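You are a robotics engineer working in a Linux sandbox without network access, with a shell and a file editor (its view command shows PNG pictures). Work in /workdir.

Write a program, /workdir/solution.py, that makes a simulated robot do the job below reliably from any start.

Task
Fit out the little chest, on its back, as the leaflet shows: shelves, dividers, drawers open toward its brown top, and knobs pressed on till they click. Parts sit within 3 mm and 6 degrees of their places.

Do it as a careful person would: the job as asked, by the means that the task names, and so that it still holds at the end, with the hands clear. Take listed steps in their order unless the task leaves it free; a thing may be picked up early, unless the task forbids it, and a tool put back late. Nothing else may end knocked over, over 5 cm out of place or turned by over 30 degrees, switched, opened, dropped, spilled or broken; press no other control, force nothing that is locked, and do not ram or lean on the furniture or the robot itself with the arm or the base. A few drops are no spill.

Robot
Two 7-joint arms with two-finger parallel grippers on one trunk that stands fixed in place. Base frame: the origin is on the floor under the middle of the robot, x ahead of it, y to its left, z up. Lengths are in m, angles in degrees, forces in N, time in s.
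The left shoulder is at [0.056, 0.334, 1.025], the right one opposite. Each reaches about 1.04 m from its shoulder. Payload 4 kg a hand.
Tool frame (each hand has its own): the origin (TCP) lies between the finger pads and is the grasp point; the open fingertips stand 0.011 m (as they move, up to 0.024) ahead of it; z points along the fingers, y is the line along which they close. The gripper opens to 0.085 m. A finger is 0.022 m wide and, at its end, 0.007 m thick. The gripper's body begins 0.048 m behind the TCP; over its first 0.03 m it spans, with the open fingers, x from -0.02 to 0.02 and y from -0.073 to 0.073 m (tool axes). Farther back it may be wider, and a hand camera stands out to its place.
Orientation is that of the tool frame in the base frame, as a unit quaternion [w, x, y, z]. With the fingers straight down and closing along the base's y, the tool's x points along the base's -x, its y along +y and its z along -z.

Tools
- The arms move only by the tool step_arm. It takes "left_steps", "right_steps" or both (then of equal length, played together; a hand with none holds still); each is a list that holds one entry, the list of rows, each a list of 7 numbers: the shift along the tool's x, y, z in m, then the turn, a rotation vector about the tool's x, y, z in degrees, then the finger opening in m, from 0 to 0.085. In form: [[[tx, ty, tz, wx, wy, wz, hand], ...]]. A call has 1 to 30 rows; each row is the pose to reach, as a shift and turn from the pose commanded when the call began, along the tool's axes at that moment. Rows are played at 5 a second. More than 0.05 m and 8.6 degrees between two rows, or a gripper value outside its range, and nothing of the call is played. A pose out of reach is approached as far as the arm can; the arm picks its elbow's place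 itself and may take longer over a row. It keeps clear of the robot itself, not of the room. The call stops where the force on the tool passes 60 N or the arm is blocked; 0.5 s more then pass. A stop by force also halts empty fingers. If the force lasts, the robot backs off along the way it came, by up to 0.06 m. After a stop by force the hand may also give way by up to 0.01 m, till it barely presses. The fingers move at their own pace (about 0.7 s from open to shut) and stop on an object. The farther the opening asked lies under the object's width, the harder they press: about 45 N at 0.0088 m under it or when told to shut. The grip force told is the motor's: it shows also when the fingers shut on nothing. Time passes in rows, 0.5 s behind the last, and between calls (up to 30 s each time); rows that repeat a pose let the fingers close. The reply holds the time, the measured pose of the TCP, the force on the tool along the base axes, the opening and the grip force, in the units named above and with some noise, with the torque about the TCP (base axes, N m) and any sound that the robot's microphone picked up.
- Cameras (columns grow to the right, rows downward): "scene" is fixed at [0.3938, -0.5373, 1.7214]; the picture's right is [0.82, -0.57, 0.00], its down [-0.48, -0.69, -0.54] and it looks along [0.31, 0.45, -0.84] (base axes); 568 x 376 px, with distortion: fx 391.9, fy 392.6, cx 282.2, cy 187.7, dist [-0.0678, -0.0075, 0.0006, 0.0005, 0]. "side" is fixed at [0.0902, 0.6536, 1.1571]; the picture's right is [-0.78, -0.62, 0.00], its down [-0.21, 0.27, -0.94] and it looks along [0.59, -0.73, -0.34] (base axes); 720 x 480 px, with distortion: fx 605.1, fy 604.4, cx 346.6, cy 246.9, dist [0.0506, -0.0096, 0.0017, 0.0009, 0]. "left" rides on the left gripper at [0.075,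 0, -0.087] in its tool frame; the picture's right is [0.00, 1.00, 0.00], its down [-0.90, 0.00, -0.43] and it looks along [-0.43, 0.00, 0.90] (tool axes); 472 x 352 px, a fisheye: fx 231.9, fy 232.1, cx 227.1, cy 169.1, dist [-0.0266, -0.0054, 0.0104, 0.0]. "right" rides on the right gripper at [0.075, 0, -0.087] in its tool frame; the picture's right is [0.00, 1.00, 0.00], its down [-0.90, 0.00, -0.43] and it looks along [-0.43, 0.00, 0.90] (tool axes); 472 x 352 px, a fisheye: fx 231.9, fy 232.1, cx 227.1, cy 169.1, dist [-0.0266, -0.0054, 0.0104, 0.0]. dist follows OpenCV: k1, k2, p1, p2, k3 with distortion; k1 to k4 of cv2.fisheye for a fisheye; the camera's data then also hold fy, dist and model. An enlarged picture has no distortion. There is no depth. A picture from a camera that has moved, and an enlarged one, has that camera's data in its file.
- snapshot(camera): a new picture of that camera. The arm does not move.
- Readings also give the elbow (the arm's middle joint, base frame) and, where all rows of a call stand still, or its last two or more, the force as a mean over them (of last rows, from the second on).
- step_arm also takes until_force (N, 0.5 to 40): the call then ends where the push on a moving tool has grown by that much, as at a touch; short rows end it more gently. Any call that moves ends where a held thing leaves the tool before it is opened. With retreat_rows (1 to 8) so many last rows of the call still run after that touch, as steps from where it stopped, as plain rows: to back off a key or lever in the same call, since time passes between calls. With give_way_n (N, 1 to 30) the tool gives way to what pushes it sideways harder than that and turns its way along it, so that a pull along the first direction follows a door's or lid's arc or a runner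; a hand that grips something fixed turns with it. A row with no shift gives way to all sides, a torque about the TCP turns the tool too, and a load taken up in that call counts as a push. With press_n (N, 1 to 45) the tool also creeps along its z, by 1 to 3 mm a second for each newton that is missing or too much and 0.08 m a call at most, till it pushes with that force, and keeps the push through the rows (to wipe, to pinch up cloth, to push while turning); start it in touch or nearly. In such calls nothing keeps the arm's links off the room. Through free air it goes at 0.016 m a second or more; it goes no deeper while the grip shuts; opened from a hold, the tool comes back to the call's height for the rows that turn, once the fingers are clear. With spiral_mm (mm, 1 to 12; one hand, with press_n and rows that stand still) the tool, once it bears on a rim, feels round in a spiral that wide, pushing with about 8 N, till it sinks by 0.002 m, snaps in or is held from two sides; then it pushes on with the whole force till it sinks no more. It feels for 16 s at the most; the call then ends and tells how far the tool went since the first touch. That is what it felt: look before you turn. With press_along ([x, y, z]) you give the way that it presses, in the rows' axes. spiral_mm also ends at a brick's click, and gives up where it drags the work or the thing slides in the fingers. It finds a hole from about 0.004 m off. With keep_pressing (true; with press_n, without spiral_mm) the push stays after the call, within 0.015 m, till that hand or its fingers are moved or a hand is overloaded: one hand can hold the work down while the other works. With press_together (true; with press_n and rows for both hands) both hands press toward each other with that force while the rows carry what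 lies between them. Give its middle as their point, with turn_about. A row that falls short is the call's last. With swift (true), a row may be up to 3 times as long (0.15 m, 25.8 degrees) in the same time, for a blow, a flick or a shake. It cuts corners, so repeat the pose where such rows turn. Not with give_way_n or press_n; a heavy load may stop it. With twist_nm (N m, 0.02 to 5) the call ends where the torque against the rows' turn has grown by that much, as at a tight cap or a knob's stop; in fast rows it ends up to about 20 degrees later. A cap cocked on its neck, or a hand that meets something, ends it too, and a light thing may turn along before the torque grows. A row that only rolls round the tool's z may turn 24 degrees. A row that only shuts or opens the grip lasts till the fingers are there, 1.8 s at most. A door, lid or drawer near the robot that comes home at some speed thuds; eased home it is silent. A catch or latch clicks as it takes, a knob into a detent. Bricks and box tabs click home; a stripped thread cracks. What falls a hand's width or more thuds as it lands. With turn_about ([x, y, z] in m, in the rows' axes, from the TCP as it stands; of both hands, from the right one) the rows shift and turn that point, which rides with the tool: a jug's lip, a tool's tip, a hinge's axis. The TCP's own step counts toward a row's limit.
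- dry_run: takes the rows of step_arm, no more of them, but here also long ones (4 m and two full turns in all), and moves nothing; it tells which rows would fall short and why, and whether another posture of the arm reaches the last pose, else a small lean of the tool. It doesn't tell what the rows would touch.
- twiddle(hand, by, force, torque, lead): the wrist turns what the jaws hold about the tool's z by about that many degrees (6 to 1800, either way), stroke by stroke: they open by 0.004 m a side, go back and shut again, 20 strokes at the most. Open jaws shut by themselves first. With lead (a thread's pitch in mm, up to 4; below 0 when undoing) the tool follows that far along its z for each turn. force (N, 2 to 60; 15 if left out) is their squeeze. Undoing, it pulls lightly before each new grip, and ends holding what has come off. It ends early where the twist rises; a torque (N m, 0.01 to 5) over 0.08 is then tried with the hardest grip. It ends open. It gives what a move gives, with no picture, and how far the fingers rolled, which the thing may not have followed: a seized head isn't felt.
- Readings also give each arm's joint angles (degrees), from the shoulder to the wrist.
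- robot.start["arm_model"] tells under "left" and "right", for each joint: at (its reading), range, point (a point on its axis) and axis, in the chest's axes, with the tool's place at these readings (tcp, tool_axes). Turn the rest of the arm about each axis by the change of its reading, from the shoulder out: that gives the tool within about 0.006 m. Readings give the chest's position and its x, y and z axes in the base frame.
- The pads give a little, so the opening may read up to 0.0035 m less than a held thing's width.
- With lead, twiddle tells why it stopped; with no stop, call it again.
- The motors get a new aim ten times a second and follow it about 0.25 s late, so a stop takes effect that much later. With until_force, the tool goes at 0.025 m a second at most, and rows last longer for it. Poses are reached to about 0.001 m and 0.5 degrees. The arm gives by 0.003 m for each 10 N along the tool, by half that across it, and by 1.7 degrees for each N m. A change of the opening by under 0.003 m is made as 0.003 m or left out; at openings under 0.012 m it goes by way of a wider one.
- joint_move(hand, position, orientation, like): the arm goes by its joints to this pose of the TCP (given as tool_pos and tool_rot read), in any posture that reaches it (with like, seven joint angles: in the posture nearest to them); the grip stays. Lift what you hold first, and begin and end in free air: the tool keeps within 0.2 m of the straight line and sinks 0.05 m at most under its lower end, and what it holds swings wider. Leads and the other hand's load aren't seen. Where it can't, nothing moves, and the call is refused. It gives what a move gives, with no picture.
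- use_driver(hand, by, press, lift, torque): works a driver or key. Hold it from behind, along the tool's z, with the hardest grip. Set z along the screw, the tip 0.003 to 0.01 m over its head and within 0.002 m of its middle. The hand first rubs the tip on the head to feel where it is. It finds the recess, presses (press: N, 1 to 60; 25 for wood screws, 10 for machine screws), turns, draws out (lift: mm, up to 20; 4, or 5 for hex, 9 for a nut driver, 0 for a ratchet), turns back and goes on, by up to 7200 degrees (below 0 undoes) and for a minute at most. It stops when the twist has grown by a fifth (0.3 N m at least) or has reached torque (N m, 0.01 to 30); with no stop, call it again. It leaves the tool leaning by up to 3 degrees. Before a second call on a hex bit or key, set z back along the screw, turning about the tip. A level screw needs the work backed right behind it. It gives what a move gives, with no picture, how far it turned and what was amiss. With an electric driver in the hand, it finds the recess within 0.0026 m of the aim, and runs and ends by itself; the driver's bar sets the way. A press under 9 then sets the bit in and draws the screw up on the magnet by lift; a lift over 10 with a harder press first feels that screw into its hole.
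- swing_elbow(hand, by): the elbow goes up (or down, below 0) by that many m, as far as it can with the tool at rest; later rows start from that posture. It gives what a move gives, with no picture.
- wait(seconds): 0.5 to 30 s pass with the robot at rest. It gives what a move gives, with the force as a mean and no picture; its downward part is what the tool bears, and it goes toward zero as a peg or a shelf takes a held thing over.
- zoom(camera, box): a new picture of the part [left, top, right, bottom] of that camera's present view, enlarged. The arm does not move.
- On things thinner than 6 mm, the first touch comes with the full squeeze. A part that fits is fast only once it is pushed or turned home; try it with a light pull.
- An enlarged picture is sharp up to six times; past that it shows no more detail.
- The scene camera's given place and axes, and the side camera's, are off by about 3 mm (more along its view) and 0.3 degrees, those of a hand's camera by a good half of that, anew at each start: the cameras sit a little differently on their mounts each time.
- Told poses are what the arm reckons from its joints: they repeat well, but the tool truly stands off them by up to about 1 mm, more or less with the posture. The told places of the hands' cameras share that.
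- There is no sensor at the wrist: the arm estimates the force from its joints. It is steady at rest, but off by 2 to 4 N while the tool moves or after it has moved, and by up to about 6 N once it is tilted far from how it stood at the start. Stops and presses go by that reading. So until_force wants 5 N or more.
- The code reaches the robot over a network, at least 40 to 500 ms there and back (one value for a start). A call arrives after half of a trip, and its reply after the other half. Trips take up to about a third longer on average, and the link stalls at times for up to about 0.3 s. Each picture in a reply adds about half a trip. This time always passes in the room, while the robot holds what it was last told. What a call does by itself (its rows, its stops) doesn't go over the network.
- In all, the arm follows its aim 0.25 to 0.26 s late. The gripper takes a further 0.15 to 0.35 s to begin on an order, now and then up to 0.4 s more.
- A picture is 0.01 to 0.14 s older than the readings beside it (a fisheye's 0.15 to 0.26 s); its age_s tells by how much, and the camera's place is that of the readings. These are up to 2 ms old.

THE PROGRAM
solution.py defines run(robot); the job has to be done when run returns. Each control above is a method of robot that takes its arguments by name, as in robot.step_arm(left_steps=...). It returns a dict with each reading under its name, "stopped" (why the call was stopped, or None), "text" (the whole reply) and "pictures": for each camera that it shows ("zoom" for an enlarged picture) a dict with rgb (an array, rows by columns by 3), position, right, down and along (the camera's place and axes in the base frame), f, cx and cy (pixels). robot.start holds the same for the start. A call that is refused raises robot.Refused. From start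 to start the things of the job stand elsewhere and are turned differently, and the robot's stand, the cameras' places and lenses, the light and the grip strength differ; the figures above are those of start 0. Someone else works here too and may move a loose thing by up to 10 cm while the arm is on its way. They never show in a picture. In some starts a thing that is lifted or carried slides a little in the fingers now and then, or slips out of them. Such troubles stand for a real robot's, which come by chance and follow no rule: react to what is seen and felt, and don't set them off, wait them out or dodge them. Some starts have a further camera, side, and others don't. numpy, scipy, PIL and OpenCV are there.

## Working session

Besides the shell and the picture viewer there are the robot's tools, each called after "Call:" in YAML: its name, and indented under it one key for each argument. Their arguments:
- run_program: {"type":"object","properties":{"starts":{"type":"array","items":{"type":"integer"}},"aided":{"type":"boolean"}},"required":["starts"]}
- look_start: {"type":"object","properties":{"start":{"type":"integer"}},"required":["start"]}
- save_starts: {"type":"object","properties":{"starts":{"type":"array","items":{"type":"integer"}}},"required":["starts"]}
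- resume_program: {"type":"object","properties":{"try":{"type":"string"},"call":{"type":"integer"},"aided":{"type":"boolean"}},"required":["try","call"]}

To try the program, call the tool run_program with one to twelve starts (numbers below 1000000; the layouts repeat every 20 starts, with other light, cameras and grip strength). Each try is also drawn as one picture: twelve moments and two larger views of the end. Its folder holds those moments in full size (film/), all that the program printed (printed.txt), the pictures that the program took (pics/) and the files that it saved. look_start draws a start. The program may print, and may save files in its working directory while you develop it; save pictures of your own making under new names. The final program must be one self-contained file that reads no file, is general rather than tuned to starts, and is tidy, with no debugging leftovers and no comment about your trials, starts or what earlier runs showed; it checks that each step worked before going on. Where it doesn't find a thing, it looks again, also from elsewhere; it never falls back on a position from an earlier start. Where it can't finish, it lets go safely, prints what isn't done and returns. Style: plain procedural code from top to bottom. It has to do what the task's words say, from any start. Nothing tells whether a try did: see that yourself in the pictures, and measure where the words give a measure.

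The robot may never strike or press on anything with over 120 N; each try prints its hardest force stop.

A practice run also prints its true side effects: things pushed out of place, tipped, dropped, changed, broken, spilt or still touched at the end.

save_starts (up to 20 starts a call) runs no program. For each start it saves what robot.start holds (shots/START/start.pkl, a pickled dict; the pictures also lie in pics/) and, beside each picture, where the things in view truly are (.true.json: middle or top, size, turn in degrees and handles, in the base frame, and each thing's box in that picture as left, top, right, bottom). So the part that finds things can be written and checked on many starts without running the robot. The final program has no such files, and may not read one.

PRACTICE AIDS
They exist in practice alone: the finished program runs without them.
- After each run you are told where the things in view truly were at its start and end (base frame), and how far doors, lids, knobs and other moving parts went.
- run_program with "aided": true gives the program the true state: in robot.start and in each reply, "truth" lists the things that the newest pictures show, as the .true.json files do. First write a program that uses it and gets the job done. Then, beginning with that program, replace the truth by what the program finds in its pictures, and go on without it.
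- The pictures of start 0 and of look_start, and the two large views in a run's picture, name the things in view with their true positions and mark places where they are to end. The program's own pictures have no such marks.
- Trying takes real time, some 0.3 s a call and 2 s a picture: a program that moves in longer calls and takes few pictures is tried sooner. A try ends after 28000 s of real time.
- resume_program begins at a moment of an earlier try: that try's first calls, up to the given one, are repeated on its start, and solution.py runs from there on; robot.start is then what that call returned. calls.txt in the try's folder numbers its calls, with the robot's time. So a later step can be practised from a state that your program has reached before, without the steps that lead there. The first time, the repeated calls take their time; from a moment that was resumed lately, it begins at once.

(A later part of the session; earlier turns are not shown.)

```bash
cd /workdir && cat src/e_work.py
```

```text
# ---------------------------------------------------------------- handling parts

PECK = 0.003


def rise(hand, by):
    """Lift the load straight up, or draw the fingers out from round a part."""
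    start, heights = S.aim[hand], np.r_[np.arange(0.004, by, 0.008), by, by]
    play(hand, list(within_reach(hand, raised(start, heights) if S.load[hand] else withdrawn(start, heights[:, None]))))


def let_go(hand):
    """Open the fingers a little and lift them clear."""
    load, S.load[hand] = S.load[hand], None
    load.part.pose = squared(load.part, tool(hand) @ load.hold)
    load.part.spot, load.part.adrift = load.part.pose[:3, 3], False
    grip(hand, min(load.width + SLACK, FULL_OPEN))
    rise(hand, 0.035)


def lost(hand):
    """Whether the hand is without a load; one that has slipped out is to be looked for under the hand."""
    load = S.load[hand]
    if load and not holding(hand):
        S.load[hand], load.part.pose, load.part.spot = None, None, (tool(hand) @ load.hold)[:3, 3]
        load.part.spot[2] = S.chest[2, 3] - 0.03
        log("LOST", load.part.name, np.round(load.part.spot, 3))  #DBG
        rise(hand, 0.04)
    return S.load[hand] is None


def close_on(hand, part, goal, hold, width):
    """Reach to a pose and shut the fingers on the part; False, with the fingers open, if they don't get it."""
    move(hand, goal, step=0.005, rest=1, until_force=10)
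    miss, opening = difference(goal, tool(hand))[:3], S.opening[hand]
    if np.linalg.norm(miss) < 0.0045:
        if 0.75 * width - 0.0025 < grip(hand, 0) < width + 0.004:
            S.load[hand] = SimpleNamespace(part=part, hold=shifted(hold, -miss * (1, 0, 1)), width=width)
            return True
        grip(hand, opening)
    return False


def take(part, job):
    """Pick a part up; False if it isn't where it was or the fingers don't get it."""
    hand, part.pose = job.hand, job.source
    part.misses += 1
    if not travel(hand, withdrawn(part.pose @ job.gripping, 0.03), open_for(job.width, job.slack)):
        return False
    view = picture(hand, corners(part, part.pose, 0.015))
    flat = None if part.adrift else rested(part, part.pose)
    spread = leeway(part, part.pose, flat is not None) * (0.25 if part.adrift else 1)
    pose, backing = fit(part.looks, part.pose, [view], spread, around(part), flat, (0.003, 0.002, 0.001, 0.0006))
    if backing < 0.55:
        pose, backing = polish(part.looks, pose, [view], spread, around(part), part.pose if flat is None else flat)
    log("take", part.name, "backing %.2f" % backing, "moved", dstr(part.pose, pose), "flat", flat is not None)  #DBG
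    if backing < max(0.56 - 0.06 * part.misses, 0.3):
        return False
    part.pose, goal = pose, pose @ job.gripping
    move(hand, withdrawn(goal, 0.018))
    if not close_on(hand, part, goal, inverse(job.carrying), job.width):
        rise(hand, 0.03)
        return False
    set_racked(part, False)
    part.misses = 0
    rise(hand, 0.016)
    return not lost(hand)


def check_hold(hand, views):
    """Find from the pictures how the load sits in the fingers, also where it has slid or swung; False if it doesn't show."""
    load, T = S.load[hand], views[0].fix @ tool(hand)
    looks, expected, blockers = load.part.looks, T @ load.hold, in_sight_line(hand)
    closing = np.abs(load.hold[1, :3])
    spread = np.r_[0.0015 - 0.0012 * closing, 0.15 + closing]
    pose, backing = fit(looks, expected, views, spread, blockers)
    if backing < 0.68:
        step = min(np.degrees(0.004 / np.linalg.norm(load.part.half)), 10)
        slides = grid(np.arange(-0.009, 0.0091, 0.0015), [0], np.arange(-0.006, 0.0151, 0.0015))
        pinch = frame((fingertip(load.width) - 0.007) * Z)
        poses = (T @ pinch @ frame(slides[:, None], about(Y, np.arange(-90, 90.1, step))) @ inverse(pinch) @ load.hold).reshape(-1, 4, 4)
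        spread = np.r_[0.002 - 0.0016 * closing, 0.5 + step * closing]
        starts = [expected] + sift(looks, poses, views, 0.002, None, 40 if load.part.kind == "knob" else 10, 0.002)
        slid = max((fit(looks, start, views, spread, blockers) for start in starts), key=lambda found: found[1])
        slid = polish(looks, slid[0], views, spread, blockers)
        if slid[1] > backing + 0.07:
            pose, backing = slid
    log("   hold", load.part.name, "backing %.2f" % backing, dstr(expected, pose))  #DBG
    if backing > 0.5:
        load.hold = inverse(T) @ pose
    return backing > 0.5


def set_down(hand, place):
    """Stand the load on the mat."""
    load = S.load[hand]
    if travel(hand, raised(place @ inverse(load.hold), 0.035)):
        check_hold(hand, [picture(hand, corners(load.part, tool(hand) @ load.hold, 0.02))])
        goal = place @ inverse(load.hold)
        if np.isinf(taking_cost(hand, load.part, place[None], inverse(load.hold)[None], np.array([load.width]))[0, 0]):
            goal = raised(S.aim[hand], -0.05)
        move(hand, raised(goal, max(S.aim[hand][2, 3] - goal[2, 3], 0.03)))
        for force in (8, 14):
            if lost(hand) or sink(hand, raised(goal, -0.002), force, 0.004) < 0.006:
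                break
    if not lost(hand):
        let_go(hand)


def put_aside(hand):
    """Stand a load that wouldn't go in on the mat, upright if it can be, else as it hangs."""
    load = S.load[hand]
    places = resting_places(load.part)
    cost = taking_cost(hand, load.part, places, inverse(load.hold)[None], np.array([load.width]))[:, 0] + 10 * (1 - places[:, 2, 2])
    if np.isinf(cost).all():
        places = frame(places[:, :3, 3], (tool(hand) @ load.hold)[:3, :3])
        places = raised(places, ground(places[:, :3, 3]) - corners(load.part, places)[..., 2].min(1))
        cost = np.minimum(strain(hand, places @ inverse(load.hold)), 100) + apart(places, tool(hand))[0]
    set_down(hand, places[cost.argmin()])


def hand_over(hand, passing):
    """Give the load to the other hand; False if it stays where it was or is lost."""
    load, taker = S.load[hand], other(hand)
    back = frame(-0.08 * Z)
    if not travel(hand, passing.pose @ inverse(load.hold)) or not cross(taker, passing.pose @ passing.grasp @ back, open_for(passing.width)):
        return False
    for distance in (0.06, 0.025):
        if lost(hand) or not check_hold(hand, [picture(taker, corners(load.part, tool(hand) @ load.hold, 0.012))]):
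            break
        goal = tool(hand) @ load.hold @ passing.grasp
        move(taker, goal @ frame(-distance * Z), rest=1)
    else:
        if close_on(taker, load.part, goal, inverse(passing.grasp), passing.width):
            S.load[hand] = None
    empty = hand if S.load[taker] else taker
    grip(empty, open_for(load.width if S.load[taker] else passing.width))
    move(empty, S.aim[empty] @ back, step=0.015)
    stand_by(empty, watch_pose(empty))
    return empty == hand


# ---------------------------------------------------------------- fitting parts in

def in_sight_line(hand, but=None):
    """What may hide things while the hand works at the chest."""
    return chest_boxes(S.chest) + loose_boxes(but) + hand_at(tool(hand), S.reading[hand + "_grip_width"])


def both_views(hand, points):
    """Pictures of the points from the working hand and, with the whole chest, from the other."""
    stand_by(other(hand), watch_pose(other(hand)))
    load = S.load[hand]
    blockers = in_sight_line(hand) + (part_boxes(load.part, tool(hand) @ load.hold) if load else [])
    rim = carry(S.chest, grid((-OUTER[0], OUTER[0]), (-OUTER[1], OUTER[1]), [0]))
    return [aligned(picture(hand, points), blockers), aligned(picture(other(hand), np.r_[points, rim]), blockers)]


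def host(seat):
    """The drawer whose peg a knob's seat is on."""
    return min((part for part in S.parts if part.kind == "drawer" and part.placed), key=lambda part: apart(part.pose, seat.pose)[0])


def sight(hand, seat, goal):
    """Look at the load and its seat. Returns the tool's pose that would seat it and the load's pose, or None twice."""
    load = S.load[hand]
    part = load.part
    opening = corners(part, raised(goal, entry_height(part)), 0.0)[::2]
    views = both_views(hand, np.r_[corners(part, tool(hand) @ load.hold, 0.008), ball(opening.mean(0), 0.06), opening])
    if lost(hand) or not check_hold(hand, views):
        return None, None
    pose = views[0].fix @ tool(hand) @ load.hold
    if part.kind == "knob":
        drawer = host(seat)
        drawer.pose, _ = fit(drawer.looks, drawer.pose, views, (0.001, 0.001, 0.001, 0.5, 0.5, 0.5),
                             in_sight_line(hand, drawer) + part_boxes(part, pose))
        seat.pose = drawer.pose @ frame(KNOB_SEAT * Z)
        log("   host", drawer.name, "backing %.2f" % _, np.round((seat.pose[:3, 3] - goal[:3, 3]) * 1000, 1))  #DBG
        goal = frame(seat.pose[:3, 3], goal[:3, :3])
    return inverse(views[0].fix) @ goal @ inverse(load.hold), pose


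def line_up(hand, seat, goal):
    """Hold the load over its seat and look, till it hangs as it should. Returns the tool's pose that would seat it, or None."""
    load = S.load[hand]
    seated = goal @ inverse(load.hold)
    for _ in range(3):
        planned = seated
        if not travel(hand, raised(planned, entry_height(load.part) + HOVER)):
            break
        seated, _ = sight(hand, seat, goal)
        if seated is None or apart(seated, planned)[1] < 4:
            return seated
        way = SimpleNamespace(carrying=inverse(load.hold)[None], width=np.array([load.width]), makeshift=False)
        if np.isinf(fitting_cost(hand, load.part, goal[None], way)[0, 0]):
            break
    return None


def feel_in(hand, seated, height, slack):
    """Tap round the estimate till the load sinks into an opening that lies so high over its seat and leaves that slack
    along the load's x and y. Returns the tool's pose that seats it from there, or None."""
    load = S.load[hand]
    place, lever = seated @ load.hold, np.radians(load.part.half[1::-1]) * (load.part.kind != "knob")
    errors = np.random.default_rng(2).normal(size=(700, 3)) * (0.0008, 0.0008, 0.25)

    def chance(tries):
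        off = np.abs(tries[:, None] - errors)
        return (0.5 + 0.5 * np.tanh((slack - off[..., :2] - off[..., 2:] * lever) / 0.0003)).prod(-1)

    belief, offset, chances = np.ones(len(errors)), np.zeros(3), chance(errors)
    for taps in range(10):
        aim = place @ frame((*offset[:2], 0), about(Z, offset[2])) @ inverse(load.hold)
        above = raised(aim, height + 0.003)
        back = raised(S.aim[hand], max(above[2, 3] - S.aim[hand][2, 3], 0))
        rows = straight(S.aim[hand], back) + straight(back, above, 0.007) + list(raised(aim, height + np.array([0.003, 0, -PECK, -PECK])))
        if not play(hand, rows, touching=True) or lost(hand):
            return None
        reached = difference(place, tool(hand) @ load.hold)
        log("   peck", np.round(offset * (1000, 1000, 1), 2), "reached", np.round(reached * ((1000,) * 3 + (1,) * 3) - (0, 0, 1000 * (height - PECK), 0, 0, 0), 2))  #DBG
        if reached[2] - height + PECK < (0.0007 + 0.0001 * taps if load.part.kind == "knob" else 0.00135):
            return aim
        belief *= 1 - 0.85 * chance(reached[None, [0, 1, 5]])[0]
        offset = errors[(chances @ belief).argmax()]
    return None


def sink(hand, goal, force=12, step=0.005):
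    """Lower the tool to the goal or till it bears; tells how far above the goal it is."""
    move(hand, goal, step=step, rest=1, touching=True, until_force=force)
    return tool(hand)[2, 3] - goal[2, 3]


def press_till_click(hand, seated):
    """Push down ever harder till the knob clicks; False if it doesn't."""
    for force in (16, 26, 36):
        sink(hand, raised(seated, -0.0005 * force), force, 0.0015)
        if S.clicked:
            break
    return S.clicked


def entered(part, pose, seat):
    """Whether a part at that pose is in a seat or has begun to enter it."""
    off = difference(seat.pose, alike_poses(part, pose)[:, None] @ frame(R=about(Z, (0, 180)))).reshape(-1, 6)
    straight_in = (np.hypot(off[:, 0], off[:, 1]) < 0.0045) & (np.linalg.norm(off[:, 3:], axis=1) < 12)
    return (straight_in & (off[:, 2] < entry_height(part) - 0.002)).any()


def slide_in(hand, seat, goal, seated):
    """Bring the load from above its seat down to where the fingers can let it go; False if it doesn't get there."""
    load = S.load[hand]
    part, entry = load.part, entry_height(load.part)
    slack = {"shelf": (0.0015, 0.0004), "divider": (0.0007, 1), "knob": (0.0011, 0.0011)}.get(part.name, (0.0008, 0.0008))
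    seated = feel_in(hand, seated, entry, slack)
    if part.kind == "knob":
        if S.clicked or seated is not None and press_till_click(hand, seated):
            return True
        _, pose = sight(hand, seat, goal)
        return pose is not None and entered(part, pose, seat)
    if seated is None or sink(hand, raised(seated, entry - 0.012)) > 0.003 or lost(hand):
        return False
    centred, pose = sight(hand, seat, goal)
    log("   inside", pose is not None and dstr(goal, pose))  #DBG
    if pose is None or corners(part, inverse(goal) @ pose)[::2, 2].max() + part.half[2] > entry - 0.005:
        return False
    if part.name == "divider":
        if sink(hand, raised(seated, SLOT + 0.003)) > 0.002 or lost(hand):
            return False
        seated = feel_in(hand, seated, SLOT, (1, 0.0004))
        if seated is None:
            return False
    if part.kind == "drawer":
        seated = shifted(centred, 0.0006 * S.chest[:3, 1])
    spare = min(spare_height(part, seated[None], np.array([load.width]))[0], 0.03)
    return sink(hand, raised(seated, spare or -0.001)) < (0.004 if part.name == "divider" else 0.02)


def best_fit(part, poses, views, blockers):
    """The best of the fits that start from the poses, or None if the part shows at none."""
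    fits = [fit(part.looks, pose, views, (0.001, 0.001, 0.002, 0.5, 0.5, 0.5), blockers) for pose in poses]
    pose, backing = max(fits, key=lambda found: found[1])
    log("   best", part.name, np.round([b for _, b in fits], 2))  #DBG
    return pose if backing > 0.45 else None


def leanings(pose):
    """The poses that a divider can take in its shallow slot."""
    return turned(pose, np.multiply.outer(np.arange(-8, 9, 2), pose[:3, 0]), pose[:3, 3] - (DIVIDER[2] - SLOT) / 2 * Z)


def reach_in(part, poses, by):
    """Take shut fingers to just above the handiest of the poses, from which they are to push the part by a vector."""
    room = np.minimum(*(clearance(T, np.zeros(len(T)), obstacles(part)) for T in (poses, shifted(poses, by))))
    cost = np.array([strain(hand, raised(poses, 0.02)) + 300 * (0.008 - room) + apart(poses, S.aim[hand])[0] for hand in HANDS])
    h, k = np.unravel_index(cost.argmin(), cost.shape)
    return (HANDS[h], poses[k]) if travel(HANDS[h], raised(poses[k], 0.02), 0) else (None, None)


def push_home(part, seat):
    """Press a part down onto its seat with shut fingers, and tell which hand did it."""
    spot = carry(part.pose, np.array([(0.016 * (part.kind == "drawer"), 0, part.half[2])]))[0]
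    by = (seat.pose[2, 3] - part.pose[2, 3]) * Z
    hand, pose = reach_in(part, shifted(pointing(), spot), by)
    if hand:
        move(hand, raised(pose, 0.006))
        if part.kind == "knob":
            press_till_click(hand, shifted(pose, by))
        else:
            sink(hand, shifted(pose, by - 0.006 * Z), 15, 0.003)
        rise(hand, 0.04)
        grip(hand, 0.04, False)
    return hand


def push_along(part, poses, by, step):
    """Lower shut fingers to one of the poses and push the part sideways with them."""
    hand, start = reach_in(part, poses, by)
    if hand:
        if sink(hand, start, 8) < 0.003:
            move(hand, shifted(start, by), step=step, rest=1, touching=True, until_force=8)
            move(hand, shifted(S.aim[hand], -0.006 * unit(by)), step=0.003)
        rise(hand, 0.04)


def shove(part):
    """Push a part that no grasp can get at to a better spot."""
    poses, shift = plan_shove(part)
    log("SHOVE", part.name, shift)  #DBG
    if shift is not None:
        push_along(part, poses, shift + 0.005 * unit(shift), 0.005)
        part.spot = part.spot + shift / 2


def straighten(seat):
    """See that the dividers beside a drawer's seat stand upright, and push back those that lean over it."""
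    middle = seat.pose[:3, 3] - DRAWER_SEAT * Z
    for place in S.seats:
        offset = difference(frame(middle, S.chest[:3, :3]), place.pose)
        if place.name != "divider" or abs(offset[0]) > 0.01 or abs(offset[1]) > 0.05:
            continue
        divider, push = place.part, np.sign(offset[1]) * S.chest[:3, 1]
        for _ in range(3):
            view = look(side_hands(middle), middle, 0.09, 0.22)
            blockers = chest_boxes(S.chest) + loose_boxes(divider)
            pose = view and best_fit(divider, leanings(place.pose), [aligned(view, blockers)], blockers)
            lean = 0.007 if pose is None else dot(place.pose[:3, 3] - pose[:3, 3], push) - divider.half[2] * dot(pose[:3, 2], push)
            log("lean", "%.1f" % (1000 * lean), "found", float(pose is not None))  #DBG
            if lean < 0.001:
                break
            R = about(push, np.array(TILTS[1:-2]))[:, None] @ S.chest[:3, :3] @ about(Z, np.array([-90, 90])) @ DOWN
            tip = place.pose[:3, 3] + (divider.half[2] - 0.008) * Z - 0.026 * push
            push_along(divider, frame(tip - R[..., 2] * fingertip(0), R).reshape(-1, 4, 4), 0.013 * push, 0.002)


def see_home(hand, seat, part):
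    """Check that a part sits in its seat, and press it down if it stands proud; False if it isn't there or won't go down."""
    goal = frame(seat.pose[:3, 3], level(part.pose)[:3, :3])
    for pushes in range(3):
        views = both_views(hand, np.r_[corners(part, part.pose, 0.008), ball(goal[:3, 3] + part.half[2] * Z, 0.07)])
        poses = raised(goal, np.arange(0, max(part.pose[2, 3] - goal[2, 3], 0) + 0.005, 0.004))
        pose = best_fit(part, np.r_[poses, leanings(goal)] if part.name == "divider" else poses, views, in_sight_line(hand, part))
        part.pose, part.adrift = goal if pose is None and part.kind == "knob" and S.clicked else pose, True
        if part.pose is None:
            break
        log("   seated?", part.name, dstr(goal, part.pose))  #DBG
        if part.pose[2, 3] - goal[2, 3] < 0.002 and (part.kind != "knob" or S.clicked or pushes):
            seat.part, part.placed, S.clicked = part, True, False
            return True
        hand = pushes < 2 and push_home(part, seat) or hand
    return False


def fit_in(hand, seat, goal):
    """Put the load into its seat and see that it sits there; False if it doesn't."""
    part, S.clicked = S.load[hand].part, False
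    for _ in range(2):
        seated = line_up(hand, seat, goal)
        done = seated is not None and slide_in(hand, seat, goal, seated)
        if lost(hand):
            break
        if done:
            let_go(hand)
            return see_home(hand, seat, part)
        rise(hand, max(goal[2, 3] + entry_height(part) + HOVER - (tool(hand) @ S.load[hand].hold)[2, 3], 0.005))
        if lost(hand) or seated is None:
            break
    return False


# ---------------------------------------------------------------- the job

def carry_out(part, job):
    """Take a part and bring it where the job says; True if it is then in its seat."""
    hand = job.hand
    if not take(part, job):
        return False
    if job.seat is None:
        set_down(hand, job.target)
        return False
    if job.passing and hand_over(hand, job.passing):
        hand = other(hand)
    if not lost(hand) and (hand != job.hand or not job.passing) and fit_in(hand, job.seat, job.target):
        return True
    if not lost(hand):
        put_aside(hand)
    return False


def fill_one(name):
    """Fit one more part of that name into a free seat; False if that fails time and again."""
    seats = [seat for seat in S.seats if seat.name == name and seat.part is None]
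    for _ in range(12):
        part = next_part(name)
        if part is None:
            return False
        part.tries += 1
        seat = next((seat for seat in seats if entered(part, part.pose, seat)), None)
        if seat and see_home(side_hands(part.spot)[0], seat, part):
            return True
        if part.pose is None:
            continue
        job = plan(part, seats, SLACK) or plan(part, seats, TIGHT)
        log_job(part, job)  #DBG
        if job and job.seat and part.kind == "drawer":
            straighten(job.seat)
        if not job:
            shove(part)
        elif carry_out(part, job):
            return True
    return False


def fit_out():
    """Find the chest and the parts, and go through the leaflet's steps for as long as they succeed."""
    views = find_chest()
    if views is None:
        return
    log("chest", pstr(S.chest), "arm", np.round(S.arm_error["left"] * 1000, 2), [dstr(np.eye(4), S.mount_error[h]) for h in HANDS])  #DBG
    S.seats = leaflet()
    S.parts = [new_part(seat.name) for seat in S.seats]
    take_stock(views, dict.fromkeys(part.name for part in S.parts))
    for part in S.parts: log("stock", part.name, pstr(part.pose))  #DBG
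    for name in [seat.name for seat in S.seats]:
        if not fill_one(name):
            break
        log("DONE", name)  #DBG


def run(robot):
    wake(robot)
    S.chest_looks, S.seats = chest_shape(), []
    try:
        fit_out()
    except robot.Refused as refusal:
        print("A call was refused:", refusal)
    for hand in HANDS:
        if not lost(hand):
            put_aside(hand)
    for hand in HANDS:
        stand_by(hand, rest_pose(hand))
    missing = [seat.name for seat in S.seats if seat.part is None] if S.seats else ["everything, as the chest wasn't found"]
    print("Not done: " + ", ".join(missing) if missing else "The chest is fitted out.")
```

```bash
cd /workdir && cat src/a_head.py
```

```text
"""Fit out the little chest as its leaflet shows: shelves, dividers, drawers, knobs.

Poses are 4 x 4 matrices in the base frame, lengths are in m, angles in degrees.
The chest's frame lies in the middle of its rim, x toward the brown top, z up.
A part's frame lies in its middle, z up as it sits in the chest; a drawer is open toward its +y.
"""
from functools import lru_cache
from itertools import product
from types import SimpleNamespace

import cv2
import numpy as np
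from scipy.optimize import least_squares
from scipy.spatial.transform import Rotation

X, Y, Z = np.eye(3)
HANDS = ("left", "right")

# The arms and hands.
UPPER_ARM, FOREARM, WRIST, STRETCH = 0.4208, 0.3144, 0.3095, 0.718
FULL_OPEN = 0.085
DOWN = np.diag([-1.0, 1.0, -1.0])

# The chest (half sizes) and the surfaces under it, from its rim.
INNER, OUTER, GROOVE_END, GROOVE, DEPTH, SLOT = (0.0705, 0.081), (0.0815, 0.092), 0.086, 0.0034, 0.050, 0.006
MAT_Z, TABLE_Z = -0.0615, -0.0705
MAT = ((-0.162, -0.42), (0.17, 0.42))
BENCH = ((-0.19, -0.60), (0.35, 0.50))
NOMINAL_RIM, RACK, ROOM_WALL = 0.83, 0.010, -0.615

# The parts, and the leaflet's steps: kind, colour, size, place in the chest.
PLATE, WALL, PEG_RADIUS, PEG_HEIGHT = 0.0102, 0.004, 0.003, 0.008
HEAD_RADIUS, HEAD_HEIGHT, DOME, STEM_RADIUS = 0.009, 0.009, 0.0024, 0.0073
SHELF, DIVIDER, KNOB = (0.169, 0.006, 0.050), (0.042, 0.006, 0.056), (0.018, 0.018, 0.018)
RACKS = {"shelf": (0.197, 0.081, RACK), "divider": (0.060, 0.120, RACK)}
SHELF_PLACES = [(0.0245, 0.0), (-0.0245, 0.0)]
DIVIDER_PLACES = [(0.049, -0.028), (0.049, 0.028), (0.0, 0.0)]
DRAWER_DEPTH, DRAWER_HEIGHT, DRAWER_SEAT, KNOB_SEAT = 0.0415, 0.060, -0.0194, 0.0393
DRAWERS = [("red", 0.0485, (0.049, 0.056)), ("yellow", 0.0485, (0.049, 0.0)), ("blue", 0.0485, (0.049, -0.056)),
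           ("green", 0.0765, (0.0, 0.042)), ("pink", 0.0765, (0.0, -0.042)), ("purple", 0.1587, (-0.049, 0.0))]

S = SimpleNamespace()


# ---------------------------------------------------------------- geometry

def unit(v):
    return v / np.maximum(np.linalg.norm(v, axis=-1, keepdims=True), 1e-12)


def dot(a, b):
    return (a * b).sum(-1)


def turn(vector):
    """Rotation matrices for rotation vectors in degrees."""
    vector = np.asarray(vector, float)
    return Rotation.from_rotvec(vector.reshape(-1, 3), degrees=True).as_matrix().reshape(vector.shape + (3,))


def turn_of(R):
    """Rotation vectors in degrees for rotation matrices."""
    return Rotation.from_matrix(R.reshape(-1, 3, 3)).as_rotvec(degrees=True).reshape(R.shape[:-1])


def about(axis, angles):
    return turn(np.multiply.outer(angles, axis))


def frame(position=(0, 0, 0), R=np.eye(3)):
    position = np.asarray(position, float)
    T = np.zeros(np.broadcast_shapes(position.shape[:-1], R.shape[:-2]) + (4, 4))
    T[..., :3, :3], T[..., :3, 3], T[..., 3, 3] = R, position, 1
    return T


def inverse(T):
    R = np.swapaxes(T[..., :3, :3], -1, -2)
    return frame(-(R @ T[..., :3, 3:])[..., 0], R)


def carry(T, points):
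    """Points given in the frame T, in the frame that T is given in."""
    return points @ np.swapaxes(T[..., :3, :3], -1, -2) + T[..., None, :3, 3]


def shifted(T, by):
    return frame(T[..., :3, 3] + by, T[..., :3, :3])


def level(T):
    """The pose with the tilt taken out."""
    return frame(T[:3, 3], about(Z, np.degrees(np.arctan2(T[1, 0], T[0, 0]))))


def raised(T, by):
    return shifted(T, np.multiply.outer(by, Z))


def withdrawn(T, by):
    """Tool poses moved up as steeply as they can be without a shift along the fingers' closing."""
    return shifted(T, by * unit(Z - T[..., :3, 1] * T[..., 2:3, 1]))


def turned(T, vector, centre):
    R = turn(vector)
    return frame(centre + (R @ (T[..., :3, 3] - centre)[..., None])[..., 0], R @ T[..., :3, :3])


def apart(A, B):
    """Distance and angle between poses."""
    trace = (A[..., :3, :3] * B[..., :3, :3]).sum((-1, -2))
    return np.linalg.norm(A[..., :3, 3] - B[..., :3, 3], axis=-1), np.degrees(np.arccos(np.clip((trace - 1) / 2, -1, 1)))


def between(A, B, share):
    share = np.asarray(share, float)[..., None]
    R = turn(share * turn_of(B[:3, :3] @ A[:3, :3].T)) @ A[:3, :3]
    return frame(A[:3, 3] + share * (B[:3, 3] - A[:3, 3]), R)


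def grid(*ranges):
    return np.stack(np.meshgrid(*ranges, indexing="ij"), -1).reshape(-1, len(ranges))


def box(low, high, T=np.eye(4)):
    """A box as its pose and half sizes."""
    low, high = np.array(low, float), np.array(high, float)
    return T @ frame((low + high) / 2), np.abs(high - low) / 2


def skin(boxes, spacing, faces=1):
    """Points on the surface of boxes, or only on their edges, where two faces meet."""
    points = []
    for T, half in boxes:
        inside = grid(*[np.linspace(-h, h, int(np.ceil(2 * h / spacing)) + 1) for h in half])
        points.append(carry(T, inside[(np.abs(inside) > half - 1e-9).sum(1) >= faces]))
    return np.concatenate(points)


def gap(points, boxes, most=0.05):
    """The least distance of each cloud of points (..., n, 3) from the boxes, negative inside."""
    least = np.full(points.shape[:-2], most)
    if not points.size:
        return least
    low, high = points.min(-2), points.max(-2)
    for T, half in boxes:
        reach = np.abs(T[:3, :3]) @ half + most
        near = ((low < T[:3, 3] + reach) & (high > T[:3, 3] - reach)).all(-1)
        if near.any():
            out = np.abs((points[near] - T[:3, 3]) @ T[:3, :3]) - half
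            distance = np.sqrt((np.maximum(out, 0) ** 2).sum(-1)) + np.minimum(out.max(-1), 0)
            least[near] = np.minimum(least[near], distance.min(-1))
    return least


def free_share(eye, points, boxes, grow=0.0):
    """The share of the way from the eye to each point that lies before the first box."""
    share = np.ones(points.shape[:-1])
    for T, half in boxes:
        start, ray = (eye - T[:3, 3]) @ T[:3, :3], (points - eye) @ T[:3, :3]
        ray = np.where(np.abs(ray) < 1e-9, 1e-9, ray)
        a, b = (-half - grow - start) / ray, (half + grow - start) / ray
        enter, leave = np.minimum(a, b).max(-1), np.maximum(a, b).min(-1)
        share = np.where((enter < leave) & (enter > 0), np.minimum(share, enter), share)
    return share


def hidden(eye, points, boxes, grow=0.0):
    return free_share(eye, points, boxes, grow) < 0.99


# ---------------------------------------------------------------- what stands in the way

def fingertip(opening):
    """How far the fingertips stand ahead of the TCP."""
    return np.sqrt(0.05715 ** 2 - (opening / 2 - 0.0054) ** 2) - 0.0325


def finger_boxes(opening):
    tip, inner = fingertip(opening), opening / 2
    return [box((-0.011, side * inner, tip - 0.038), (0.011, side * (inner + thick), tip - short))
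            for side in (-1, 1) for thick, short in ((0.0075, 0), (0.014, 0.014))]


def body_boxes(opening):
    tip, inner = fingertip(opening), opening / 2
    boxes = [box((-0.02, -0.04, -0.08), (0.02, 0.04, -0.048)),
             box((-0.04, -0.042, -0.16), (0.04, 0.042, -0.08)),
             box((-0.057, -0.02, -0.122), (-0.04, 0.02, -0.082)),
             box((0.04, -0.047, -0.166), (0.08, 0.047, -0.136))]
    for side in (-1, 1):
        boxes.append(box((-0.02, side * (inner + 0.002), tip - 0.058), (0.02, side * min(inner + 0.033, 0.073), tip - 0.038)))
        boxes.append(box((-0.02, side * 0.005, -0.08), (0.02, side * min(inner + 0.058, 0.073), tip - 0.058)))
    return boxes


def hand_at(pose, opening):
    return [(pose @ T, half) for T, half in finger_boxes(opening) + body_boxes(opening)]


@lru_cache(None)
def hand_points(opening):
    """Points on the hand, its camera and the wrist, in the tool's frame."""
    camera = box((0.066, -0.016, -0.116), (0.099, 0.016, -0.08))
    wrist = box((-0.04, -0.04, -0.35), (0.04, 0.04, -0.19))
    return np.concatenate([skin(finger_boxes(opening), 0.012), skin(body_boxes(opening) + [camera], 0.04),
                           skin([wrist], 0.08)])


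def chest_boxes(T):
    """The chest's walls, back, brown top and feet, and the battens that hold it."""
    boxes = [box((-OUTER[0], -OUTER[1], MAT_Z), (OUTER[0], OUTER[1], -DEPTH), T),
             box((OUTER[0], -0.098, MAT_Z), (OUTER[0] + 0.007, 0.098, 0.002), T),
             box((-0.096, -0.052, MAT_Z), (0.102, 0.052, MAT_Z + 0.012), T),
             box((-0.05, -0.106, MAT_Z), (0.05, 0.106, MAT_Z + 0.012), T)]
    for side in (-1, 1):
        boxes.append(box((side * INNER[0], -OUTER[1], MAT_Z), (side * OUTER[0], OUTER[1], 0), T))
        boxes.append(box((-OUTER[0], side * INNER[1], MAT_Z), (OUTER[0], side * OUTER[1], 0), T))
        boxes.append(box((-0.104, side * 0.06, MAT_Z), (-OUTER[0], side * 0.084, -0.004), T))
    return boxes


def ground_boxes():
    return [box(MAT[0] + (TABLE_Z,), MAT[1] + (MAT_Z,), S.bench), box((-0.18, -0.62, -0.2), (0.6, 1.0, TABLE_Z), S.bench)]


def room_boxes():
    """The leaflet, the oven, the crockery and the wall round the bench."""
    easel = S.bench @ frame((0.183, 0, TABLE_Z), about(Y, 33))
    return [box((0, -0.12, 0), (0.15, 0.345, 0.32), easel),
            box((0.33, -0.48, TABLE_Z), (0.7, -0.11, 0.19), S.bench),
            box((0.23, 0.335, TABLE_Z), (0.7, 0.9, 0.03), S.bench),
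            box((-1.0, -0.9, -0.8), (1.0, ROOM_WALL, 1.0), S.bench)]


def part_boxes(part, pose):
    boxes = [(pose, part.half)]
    if part.kind == "knob":
        boxes = [(pose @ frame(R=R), part.half * (1, 0.42, 1)) for R in about(Z, np.arange(0, 180, 45))]
    if part.kind == "drawer":
        top = part.half[2]
        boxes.append(box((-PEG_RADIUS, -PEG_RADIUS, top), (PEG_RADIUS, PEG_RADIUS, top + PEG_HEIGHT), pose))
    return boxes


def rack_boxes():
    return [(rack.pose @ T, half) for rack in S.racks.values() for T, half in rack.bars]


def loose_boxes(but=None):
    held = [load.part for load in S.load.values() if load]
    return [b for part in S.parts if part.pose is not None and part is not but and not any(part is h for h in held)
            for b in part_boxes(part, part.pose)]


def obstacles(but=None):
    """Everything that stands on the bench, without the bench itself."""
    if S.chest is None:
        return []
    return chest_boxes(S.chest) + room_boxes() + rack_boxes() + loose_boxes(but)


# ---------------------------------------------------------------- the arms

def posture(hand, T):
    """The arm's stretch and angles at tool poses, with the elbow up."""
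    arm = T[..., :3, 3] - WRIST * T[..., :3, 2] - S.shoulder[hand]
    stretch = np.linalg.norm(arm, axis=-1)
    elbow = np.arccos(np.clip((stretch ** 2 - UPPER_ARM ** 2 - FOREARM ** 2) / (2 * UPPER_ARM * FOREARM), -1, 1))
    pitch = np.arccos(arm[..., 2] / stretch) - np.arctan2(FOREARM * np.sin(elbow), UPPER_ARM + FOREARM * np.cos(elbow))
    ahead = unit(arm * (1, 1, 0))
    forearm, across = ahead * np.sin(pitch + elbow)[..., None] + Z * np.cos(pitch + elbow)[..., None], np.cross(Z, ahead)
    x, y, z = np.moveaxis(T[..., :3, :3], -1, 0)
    twist, bend = np.arctan2(dot(across, z), dot(np.cross(across, forearm), z)), np.arccos(np.clip(dot(forearm, z), -1, 1))
    roll = np.arctan2(dot(forearm, y), dot(forearm, x))
    angles = np.degrees(np.stack([np.arctan2(arm[..., 1], arm[..., 0]), pitch, 0 * pitch, elbow, twist, bend, -roll], -1))
    return SimpleNamespace(stretch=stretch, angles=angles, twist=angles[..., 4], bend=angles[..., 5], roll=np.degrees(roll),
                           elbow_y=S.shoulder[hand][1] + UPPER_ARM * np.sin(pitch) * ahead[..., 1])


def swept(hand, start, goal):
    """The tool's poses while the joints go evenly from one pose to another."""
    first, last = posture(hand, np.array([start, goal])).angles
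    poses = frame(S.shoulder[hand])
    for angles, axis, length in zip(np.linspace(first, last, 25).T, (Z, Y, Z, Y, Z, Y, Z), (0, UPPER_ARM, 0, FOREARM, 0, WRIST, 0)):
        poses = poses @ frame(R=about(axis, angles)) @ frame(length * Z)
    return poses @ frame(R=about(Z, 180))


def strain(hand, T):
    """How awkward tool poses are for the arm; infinite where it can't take them."""
    arm = posture(hand, T)
    lean = np.degrees(np.arccos(np.clip(-T[..., 2, 2], -1, 1)))
    wall = ROOM_WALL + (0 if S.bench is None else S.bench[1, 3])
    possible = ((arm.stretch > 0.3) & (arm.stretch < STRETCH) & (arm.bend > 22) & (arm.bend < 111) & (arm.elbow_y > wall + 0.09)
                & (np.abs(arm.twist) < 100) & (np.abs(arm.roll) < 152) & (lean < 72))
    cost = (lean / 35) ** 2 + 0.3 * (arm.roll / 150) ** 2 + (arm.roll / 150) ** 4 + np.maximum(arm.stretch - 0.69, 0) * 20 + np.maximum(40 - arm.bend, 0) / 20
    return np.where(possible, cost, np.inf)


def within_reach(hand, poses):
    """The poses, with the tool leaning outward where the arm is too short for them."""
    for _ in range(4):
        excess = np.maximum(posture(hand, poses).stretch - STRETCH - 0.002, 0)
        axis = unit(np.cross(poses[..., :3, 2], poses[..., :3, 3] - S.shoulder[hand]))
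        poses = turned(poses, axis * np.degrees(excess / WRIST)[..., None], poses[..., :3, 3])
    return poses


def tool(hand):
    w, x, y, z = S.reading[hand + "_tool_rot"]
    return frame(S.arm_error[hand] + S.reading[hand + "_tool_pos"], Rotation.from_quat([x, y, z, w]).as_matrix())


def straight(start, goal, step=0.04, swing=7.5):
    distance, angle = apart(start, goal)
    count = int(max(distance / step, angle / swing)) + 1
    return list(between(start, goal, np.arange(1, count + 1) / count))


def along(poses):
    """Rows that lead through the poses."""
    return [row for start, goal in zip(poses, poses[1:]) for row in straight(start, goal)]


def heed(reply):
    """Keep a move's readings, after the fingers have shut if a load slipped out; True if the move was stopped."""
    S.clicked |= any(sound in reply["text"] for sound in ("snap", "click"))
    S.reading = S.robot.wait(seconds=1) if "left the tool" in (reply["stopped"] or "") else reply
    log_reply(reply)  #DBG
    return bool(reply["stopped"])


def play(hand, poses, opening=None, touching=False, **options):
    """Move the tool through the poses; False if the arm was stopped on the way."""
    if opening is not None:
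        S.opening[hand] = float(np.clip(opening, 0, FULL_OPEN))
    for first in range(0, len(poses), 30):
        steps = inverse(S.aim[hand]) @ np.array(poses[first:first + 30])
        rows = np.c_[steps[:, :3, 3], turn_of(steps[:, :3, :3]), np.full(len(steps), S.opening[hand])]
        stopped = heed(S.robot.step_arm(**{hand + "_steps": [rows.tolist()]}, **options))
        aim = poses[first:first + 30][-1]
        if not stopped and not touching and apart(aim, tool(hand))[0] > 0.0013:
            S.reading = S.robot.wait(seconds=0.5)
            CALLS[0] += 1  #DBG
        distance, angle = apart(aim, tool(hand))
        log_move(hand, aim, len(rows), touching, options)  #DBG
        if stopped:
            S.aim[hand] = tool(hand)
            return False
        if touching:
            S.aim[hand] = aim
        else:
            S.aim[hand] = between(aim, tool(hand), 0.35 if distance < 0.0016 and angle < 0.8 else 1.0)
            if distance > 0.01 or angle > 5:
                return False
    return True


def move(hand, goal, opening=None, step=0.04, rest=0, **options):
    """Move the tool in a straight line and stay there for some rows."""
    return play(hand, straight(S.aim[hand], goal, step) + [goal] * rest, opening, **options)


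def grip(hand, opening, touching=True):
    """Set the fingers' opening and tell the width that they reached."""
    play(hand, [S.aim[hand]], opening, touching)
    return S.reading[hand + "_grip_width"]


def route(hand, goal, opening):
    """Poses over the tool and over the goal, just high enough for the swing between them to clear everything."""
    start, load = S.aim[hand], S.load[hand]
    points = hand_points(opening)
    if load:
        points = np.concatenate([points, carry(load.hold, skin([(np.eye(4), load.part.half)], 0.02))])
    boxes = obstacles() + (ground_boxes() if S.chest is not None else [])
    best = -np.inf, None
    for height in min(start[2, 3], goal[2, 3]) + np.arange(0, 0.22, 0.015):
        ends = within_reach(hand, np.array([raised(pose, max(height - pose[2, 3], 0)) for pose in (start, goal)]))
        room = gap(carry(swept(hand, *ends), points), boxes).min()
        if room > best[0] + 0.002:
            best = room, ends
        if room > 0.02:
            break
    return best[1]


def swing(hand, goal):
    """Go to a pose by the joints, with the elbow up; False if the arm didn't get there."""
    x, y, z, w = Rotation.from_matrix(goal[:3, :3]).as_quat()
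    like = posture(hand, goal).angles * ((-1, 1, 1, 1, 1, 1, 1) if hand == "left" else (1, 1, -1, 1, -1, 1, -1))
    try:
        stopped = heed(S.robot.joint_move(hand=hand, position=(goal[:3, 3] - S.arm_error[hand]).tolist(), orientation=[w, x, y, z], like=like.tolist()))
    except S.robot.Refused:
        log("REFUSED", sys.exc_info()[1])  #DBG
        return play(hand, along(swept(hand, S.aim[hand], goal)))
    log_move(hand, goal, 0, False, {"joint": 1})  #DBG
    S.aim[hand] = tool(hand) if stopped else goal
    return not stopped


def cross(hand, goal, opening, rest=1):
    """Take the tool up, across and down to a pose; False if it didn't get there."""
    start = S.aim[hand]
    first, last = route(hand, goal, max(opening, S.opening[hand]))
    if (first[2, 3] > start[2, 3] or opening != S.opening[hand]) and not play(hand, straight(start, first), opening):
        return False
    return swing(hand, last) and move(hand, goal, rest=rest)


def other(hand):
    return HANDS[hand == "left"]


def side_of(hand):
    return 1 if hand == "left" else -1


def rest_pose(hand):
    """Where a hand is out of the other's way all over the bench."""
    return frame((0.33, side_of(hand) * 0.4, 0.97), about(Z, side_of(hand) * -60) @ DOWN)


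def watch_pose(hand):
    """Where a hand's camera sees, between its open fingers, what the other hand does at the chest."""
    place = S.chest[:3, 3] + (-0.17, side_of(hand) * 0.31, 0.18)
    sight = unit(S.chest[:3, 3] + 0.03 * Z - place)
    y = unit(np.cross(Z, sight))
    z = about(y, 40) @ sight
    return frame(place, np.c_[np.cross(y, z), y, z])


def stand_by(hand, station):
    if apart(S.aim[hand], station)[0] > 0.02:
        cross(hand, station, FULL_OPEN, 0)


def make_room(hand, goal):
    """Send the other arm to its own side if it is near the way."""
    side = -side_of(hand)
    own, theirs = (side * np.r_[poses[:, 1, 3], poses[:, 1, 3] - WRIST * poses[:, 1, 2]]
                   for poses in (np.array([S.aim[hand], goal]), S.aim[other(hand)][None]))
    if theirs.min() - own.max() < 0.23:
        near = S.chest is not None and own.max() < side * S.chest[1, 3] + 0.08
        stand_by(other(hand), (watch_pose if near else rest_pose)(other(hand)))


def travel(hand, goal, opening=None):
    """Take the tool to a pose in free air, with the other arm out of the way; False if it didn't get there."""
    make_room(hand, goal)
    for _ in range(2):
        if cross(hand, goal, S.opening[hand] if opening is None else opening):
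            return True
        if S.load[hand] and not holding(hand):
            break
    return False


def holding(hand):
    """Whether the fingers still have their load between them."""
    return S.load[hand] is not None and S.reading[hand + "_grip_width"] > 0.002


def wake(robot):
    S.robot, S.reading = robot, robot.start
    S.arm_error = {hand: np.zeros(3) for hand in HANDS}
    S.aim = {hand: tool(hand) for hand in HANDS}
    S.opening = {hand: FULL_OPEN for hand in HANDS}
    S.load = {hand: None for hand in HANDS}
    trunk = np.array(robot.start["chest position"])
    S.shoulder = {hand: trunk + robot.start["arm_model"][hand]["point"][1] for hand in HANDS}
    S.lens = {hand: robot.start["pictures"][hand] for hand in HANDS}
    S.mount = {hand: inverse(tool(hand)) @ told_camera(S.lens[hand]) for hand in HANDS}
    S.mount_error = {hand: np.eye(4) for hand in HANDS}
    S.gain = {hand: np.ones(3) for hand in HANDS}
    S.chest, S.bench, S.parts, S.racks, S.clicked, S.rounds = None, None, [], {}, False, 0


# ---------------------------------------------------------------- taking pictures

def told_camera(picture):
    u, _, v = np.linalg.svd(np.array([picture["right"], picture["down"], picture["along"]]).T)
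    return frame(picture["position"], u @ v)


def picture(hand, points):
    """An enlarged picture from a hand's camera that takes in the points."""
    lens = S.lens[hand]
    local = carry(inverse(tool(hand) @ S.mount[hand]), np.asarray(points))
    radius = np.maximum(np.hypot(local[:, 0], local[:, 1]), 1e-9)
    pixels = local[:, :2] * (lens["f"] * np.arctan2(radius, local[:, 2]) / radius)[:, None] + (lens["cx"], lens["cy"])
    rows, columns = lens["rgb"].shape[:2]
    limit = 0.72 * lens["f"]
    least, most = (max(lens["cx"] - limit, 0), 0), (min(lens["cx"] + limit, columns - 1), min(lens["cy"] + 0.62 * lens["f"], rows - 1))
    low = np.clip(pixels.min(0), least, np.subtract(most, 60))
    high = np.clip(pixels.max(0), low + 60, most)
    shot = S.robot.zoom(camera=hand, box=[int(v) for v in (*low, *high)])["pictures"]["zoom"]
    view = SimpleNamespace(hand=hand, rgb=np.asarray(shot["rgb"]), told=told_camera(shot), f=shot["f"],
                           centre=np.array([shot["cx"], shot["cy"]]), opening=S.reading[hand + "_grip_width"],
                           fix=np.eye(4), maps={})
    view.known_edges, view.known_faces = np.zeros((2, *view.rgb.shape[:2]), np.float32)
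    log_view(view)  #DBG
    return view


def ball(centre, radius):
    return np.asarray(centre) + radius * unit(grid(*[(-1.0, 0.0, 1.0)] * 3))


def lookout(hands, point, distance, toward, roll):
    """A hand and its pose from which the camera sees the point from about one of the directions given."""
    angles = grid(np.arange(0, 360, 15), np.arange(-40, 61, 10), (-30, -15, 0, 15, 30))
    R = about(Z, angles[:, 0]) @ DOWN @ about(X, angles[:, 2]) @ about(Y, angles[:, 1])
    boxes = obstacles() + (ground_boxes() if S.chest is not None else [])
    best = None
    for hand in hands:
        sight = R @ S.mount[hand][:3, :3] @ unit(np.array([0, -0.25, 1]))
        poses = frame(point - distance * sight - R @ S.mount[hand][:3, 3], R)
        wrist = posture(hand, poses).roll
        effort = np.maximum(np.abs(wrist - posture(hand, S.aim[hand]).roll) / 200, apart(poses, S.aim[hand])[0])
        askew = np.degrees(np.arccos(np.clip(-sight @ unit(np.atleast_2d(toward)).T, -1, 1))).min(1)
        cost = 0.3 * strain(hand, poses) + 1.5 * effort + (askew / 14) ** 2
        if roll is not None:
            cost += ((wrist - roll) / 25) ** 2
        order = np.argsort(cost)[:120]
        eyes = (poses[order] @ S.mount[hand])[:, :3, 3]
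        walls = [b for b in boxes if gap(point[None], [b]) > 0.025]
        cost = cost[order] + 4 * np.array([hidden(eye, point, walls) for eye in eyes])
        cost[gap(carry(poses[order], hand_points(FULL_OPEN)), boxes) < 0.025] = np.inf
        if np.isfinite(cost.min()) and (best is None or cost.min() < best[0]):
            best = cost.min(), hand, poses[order[cost.argmin()]]
    return best and best[1:]


def look(hands, point, radius, distance, toward=Z, roll=None):
    """Go and take a picture of the point's surroundings; None if no hand can."""
    for scale in (1.0, 1.3, 1.7):
        found = lookout([hand for hand in hands if not S.load[hand]], point, distance * scale, toward, roll)
        if found:
            travel(*found, FULL_OPEN)
            return picture(found[0], ball(point, radius))
    return None
```

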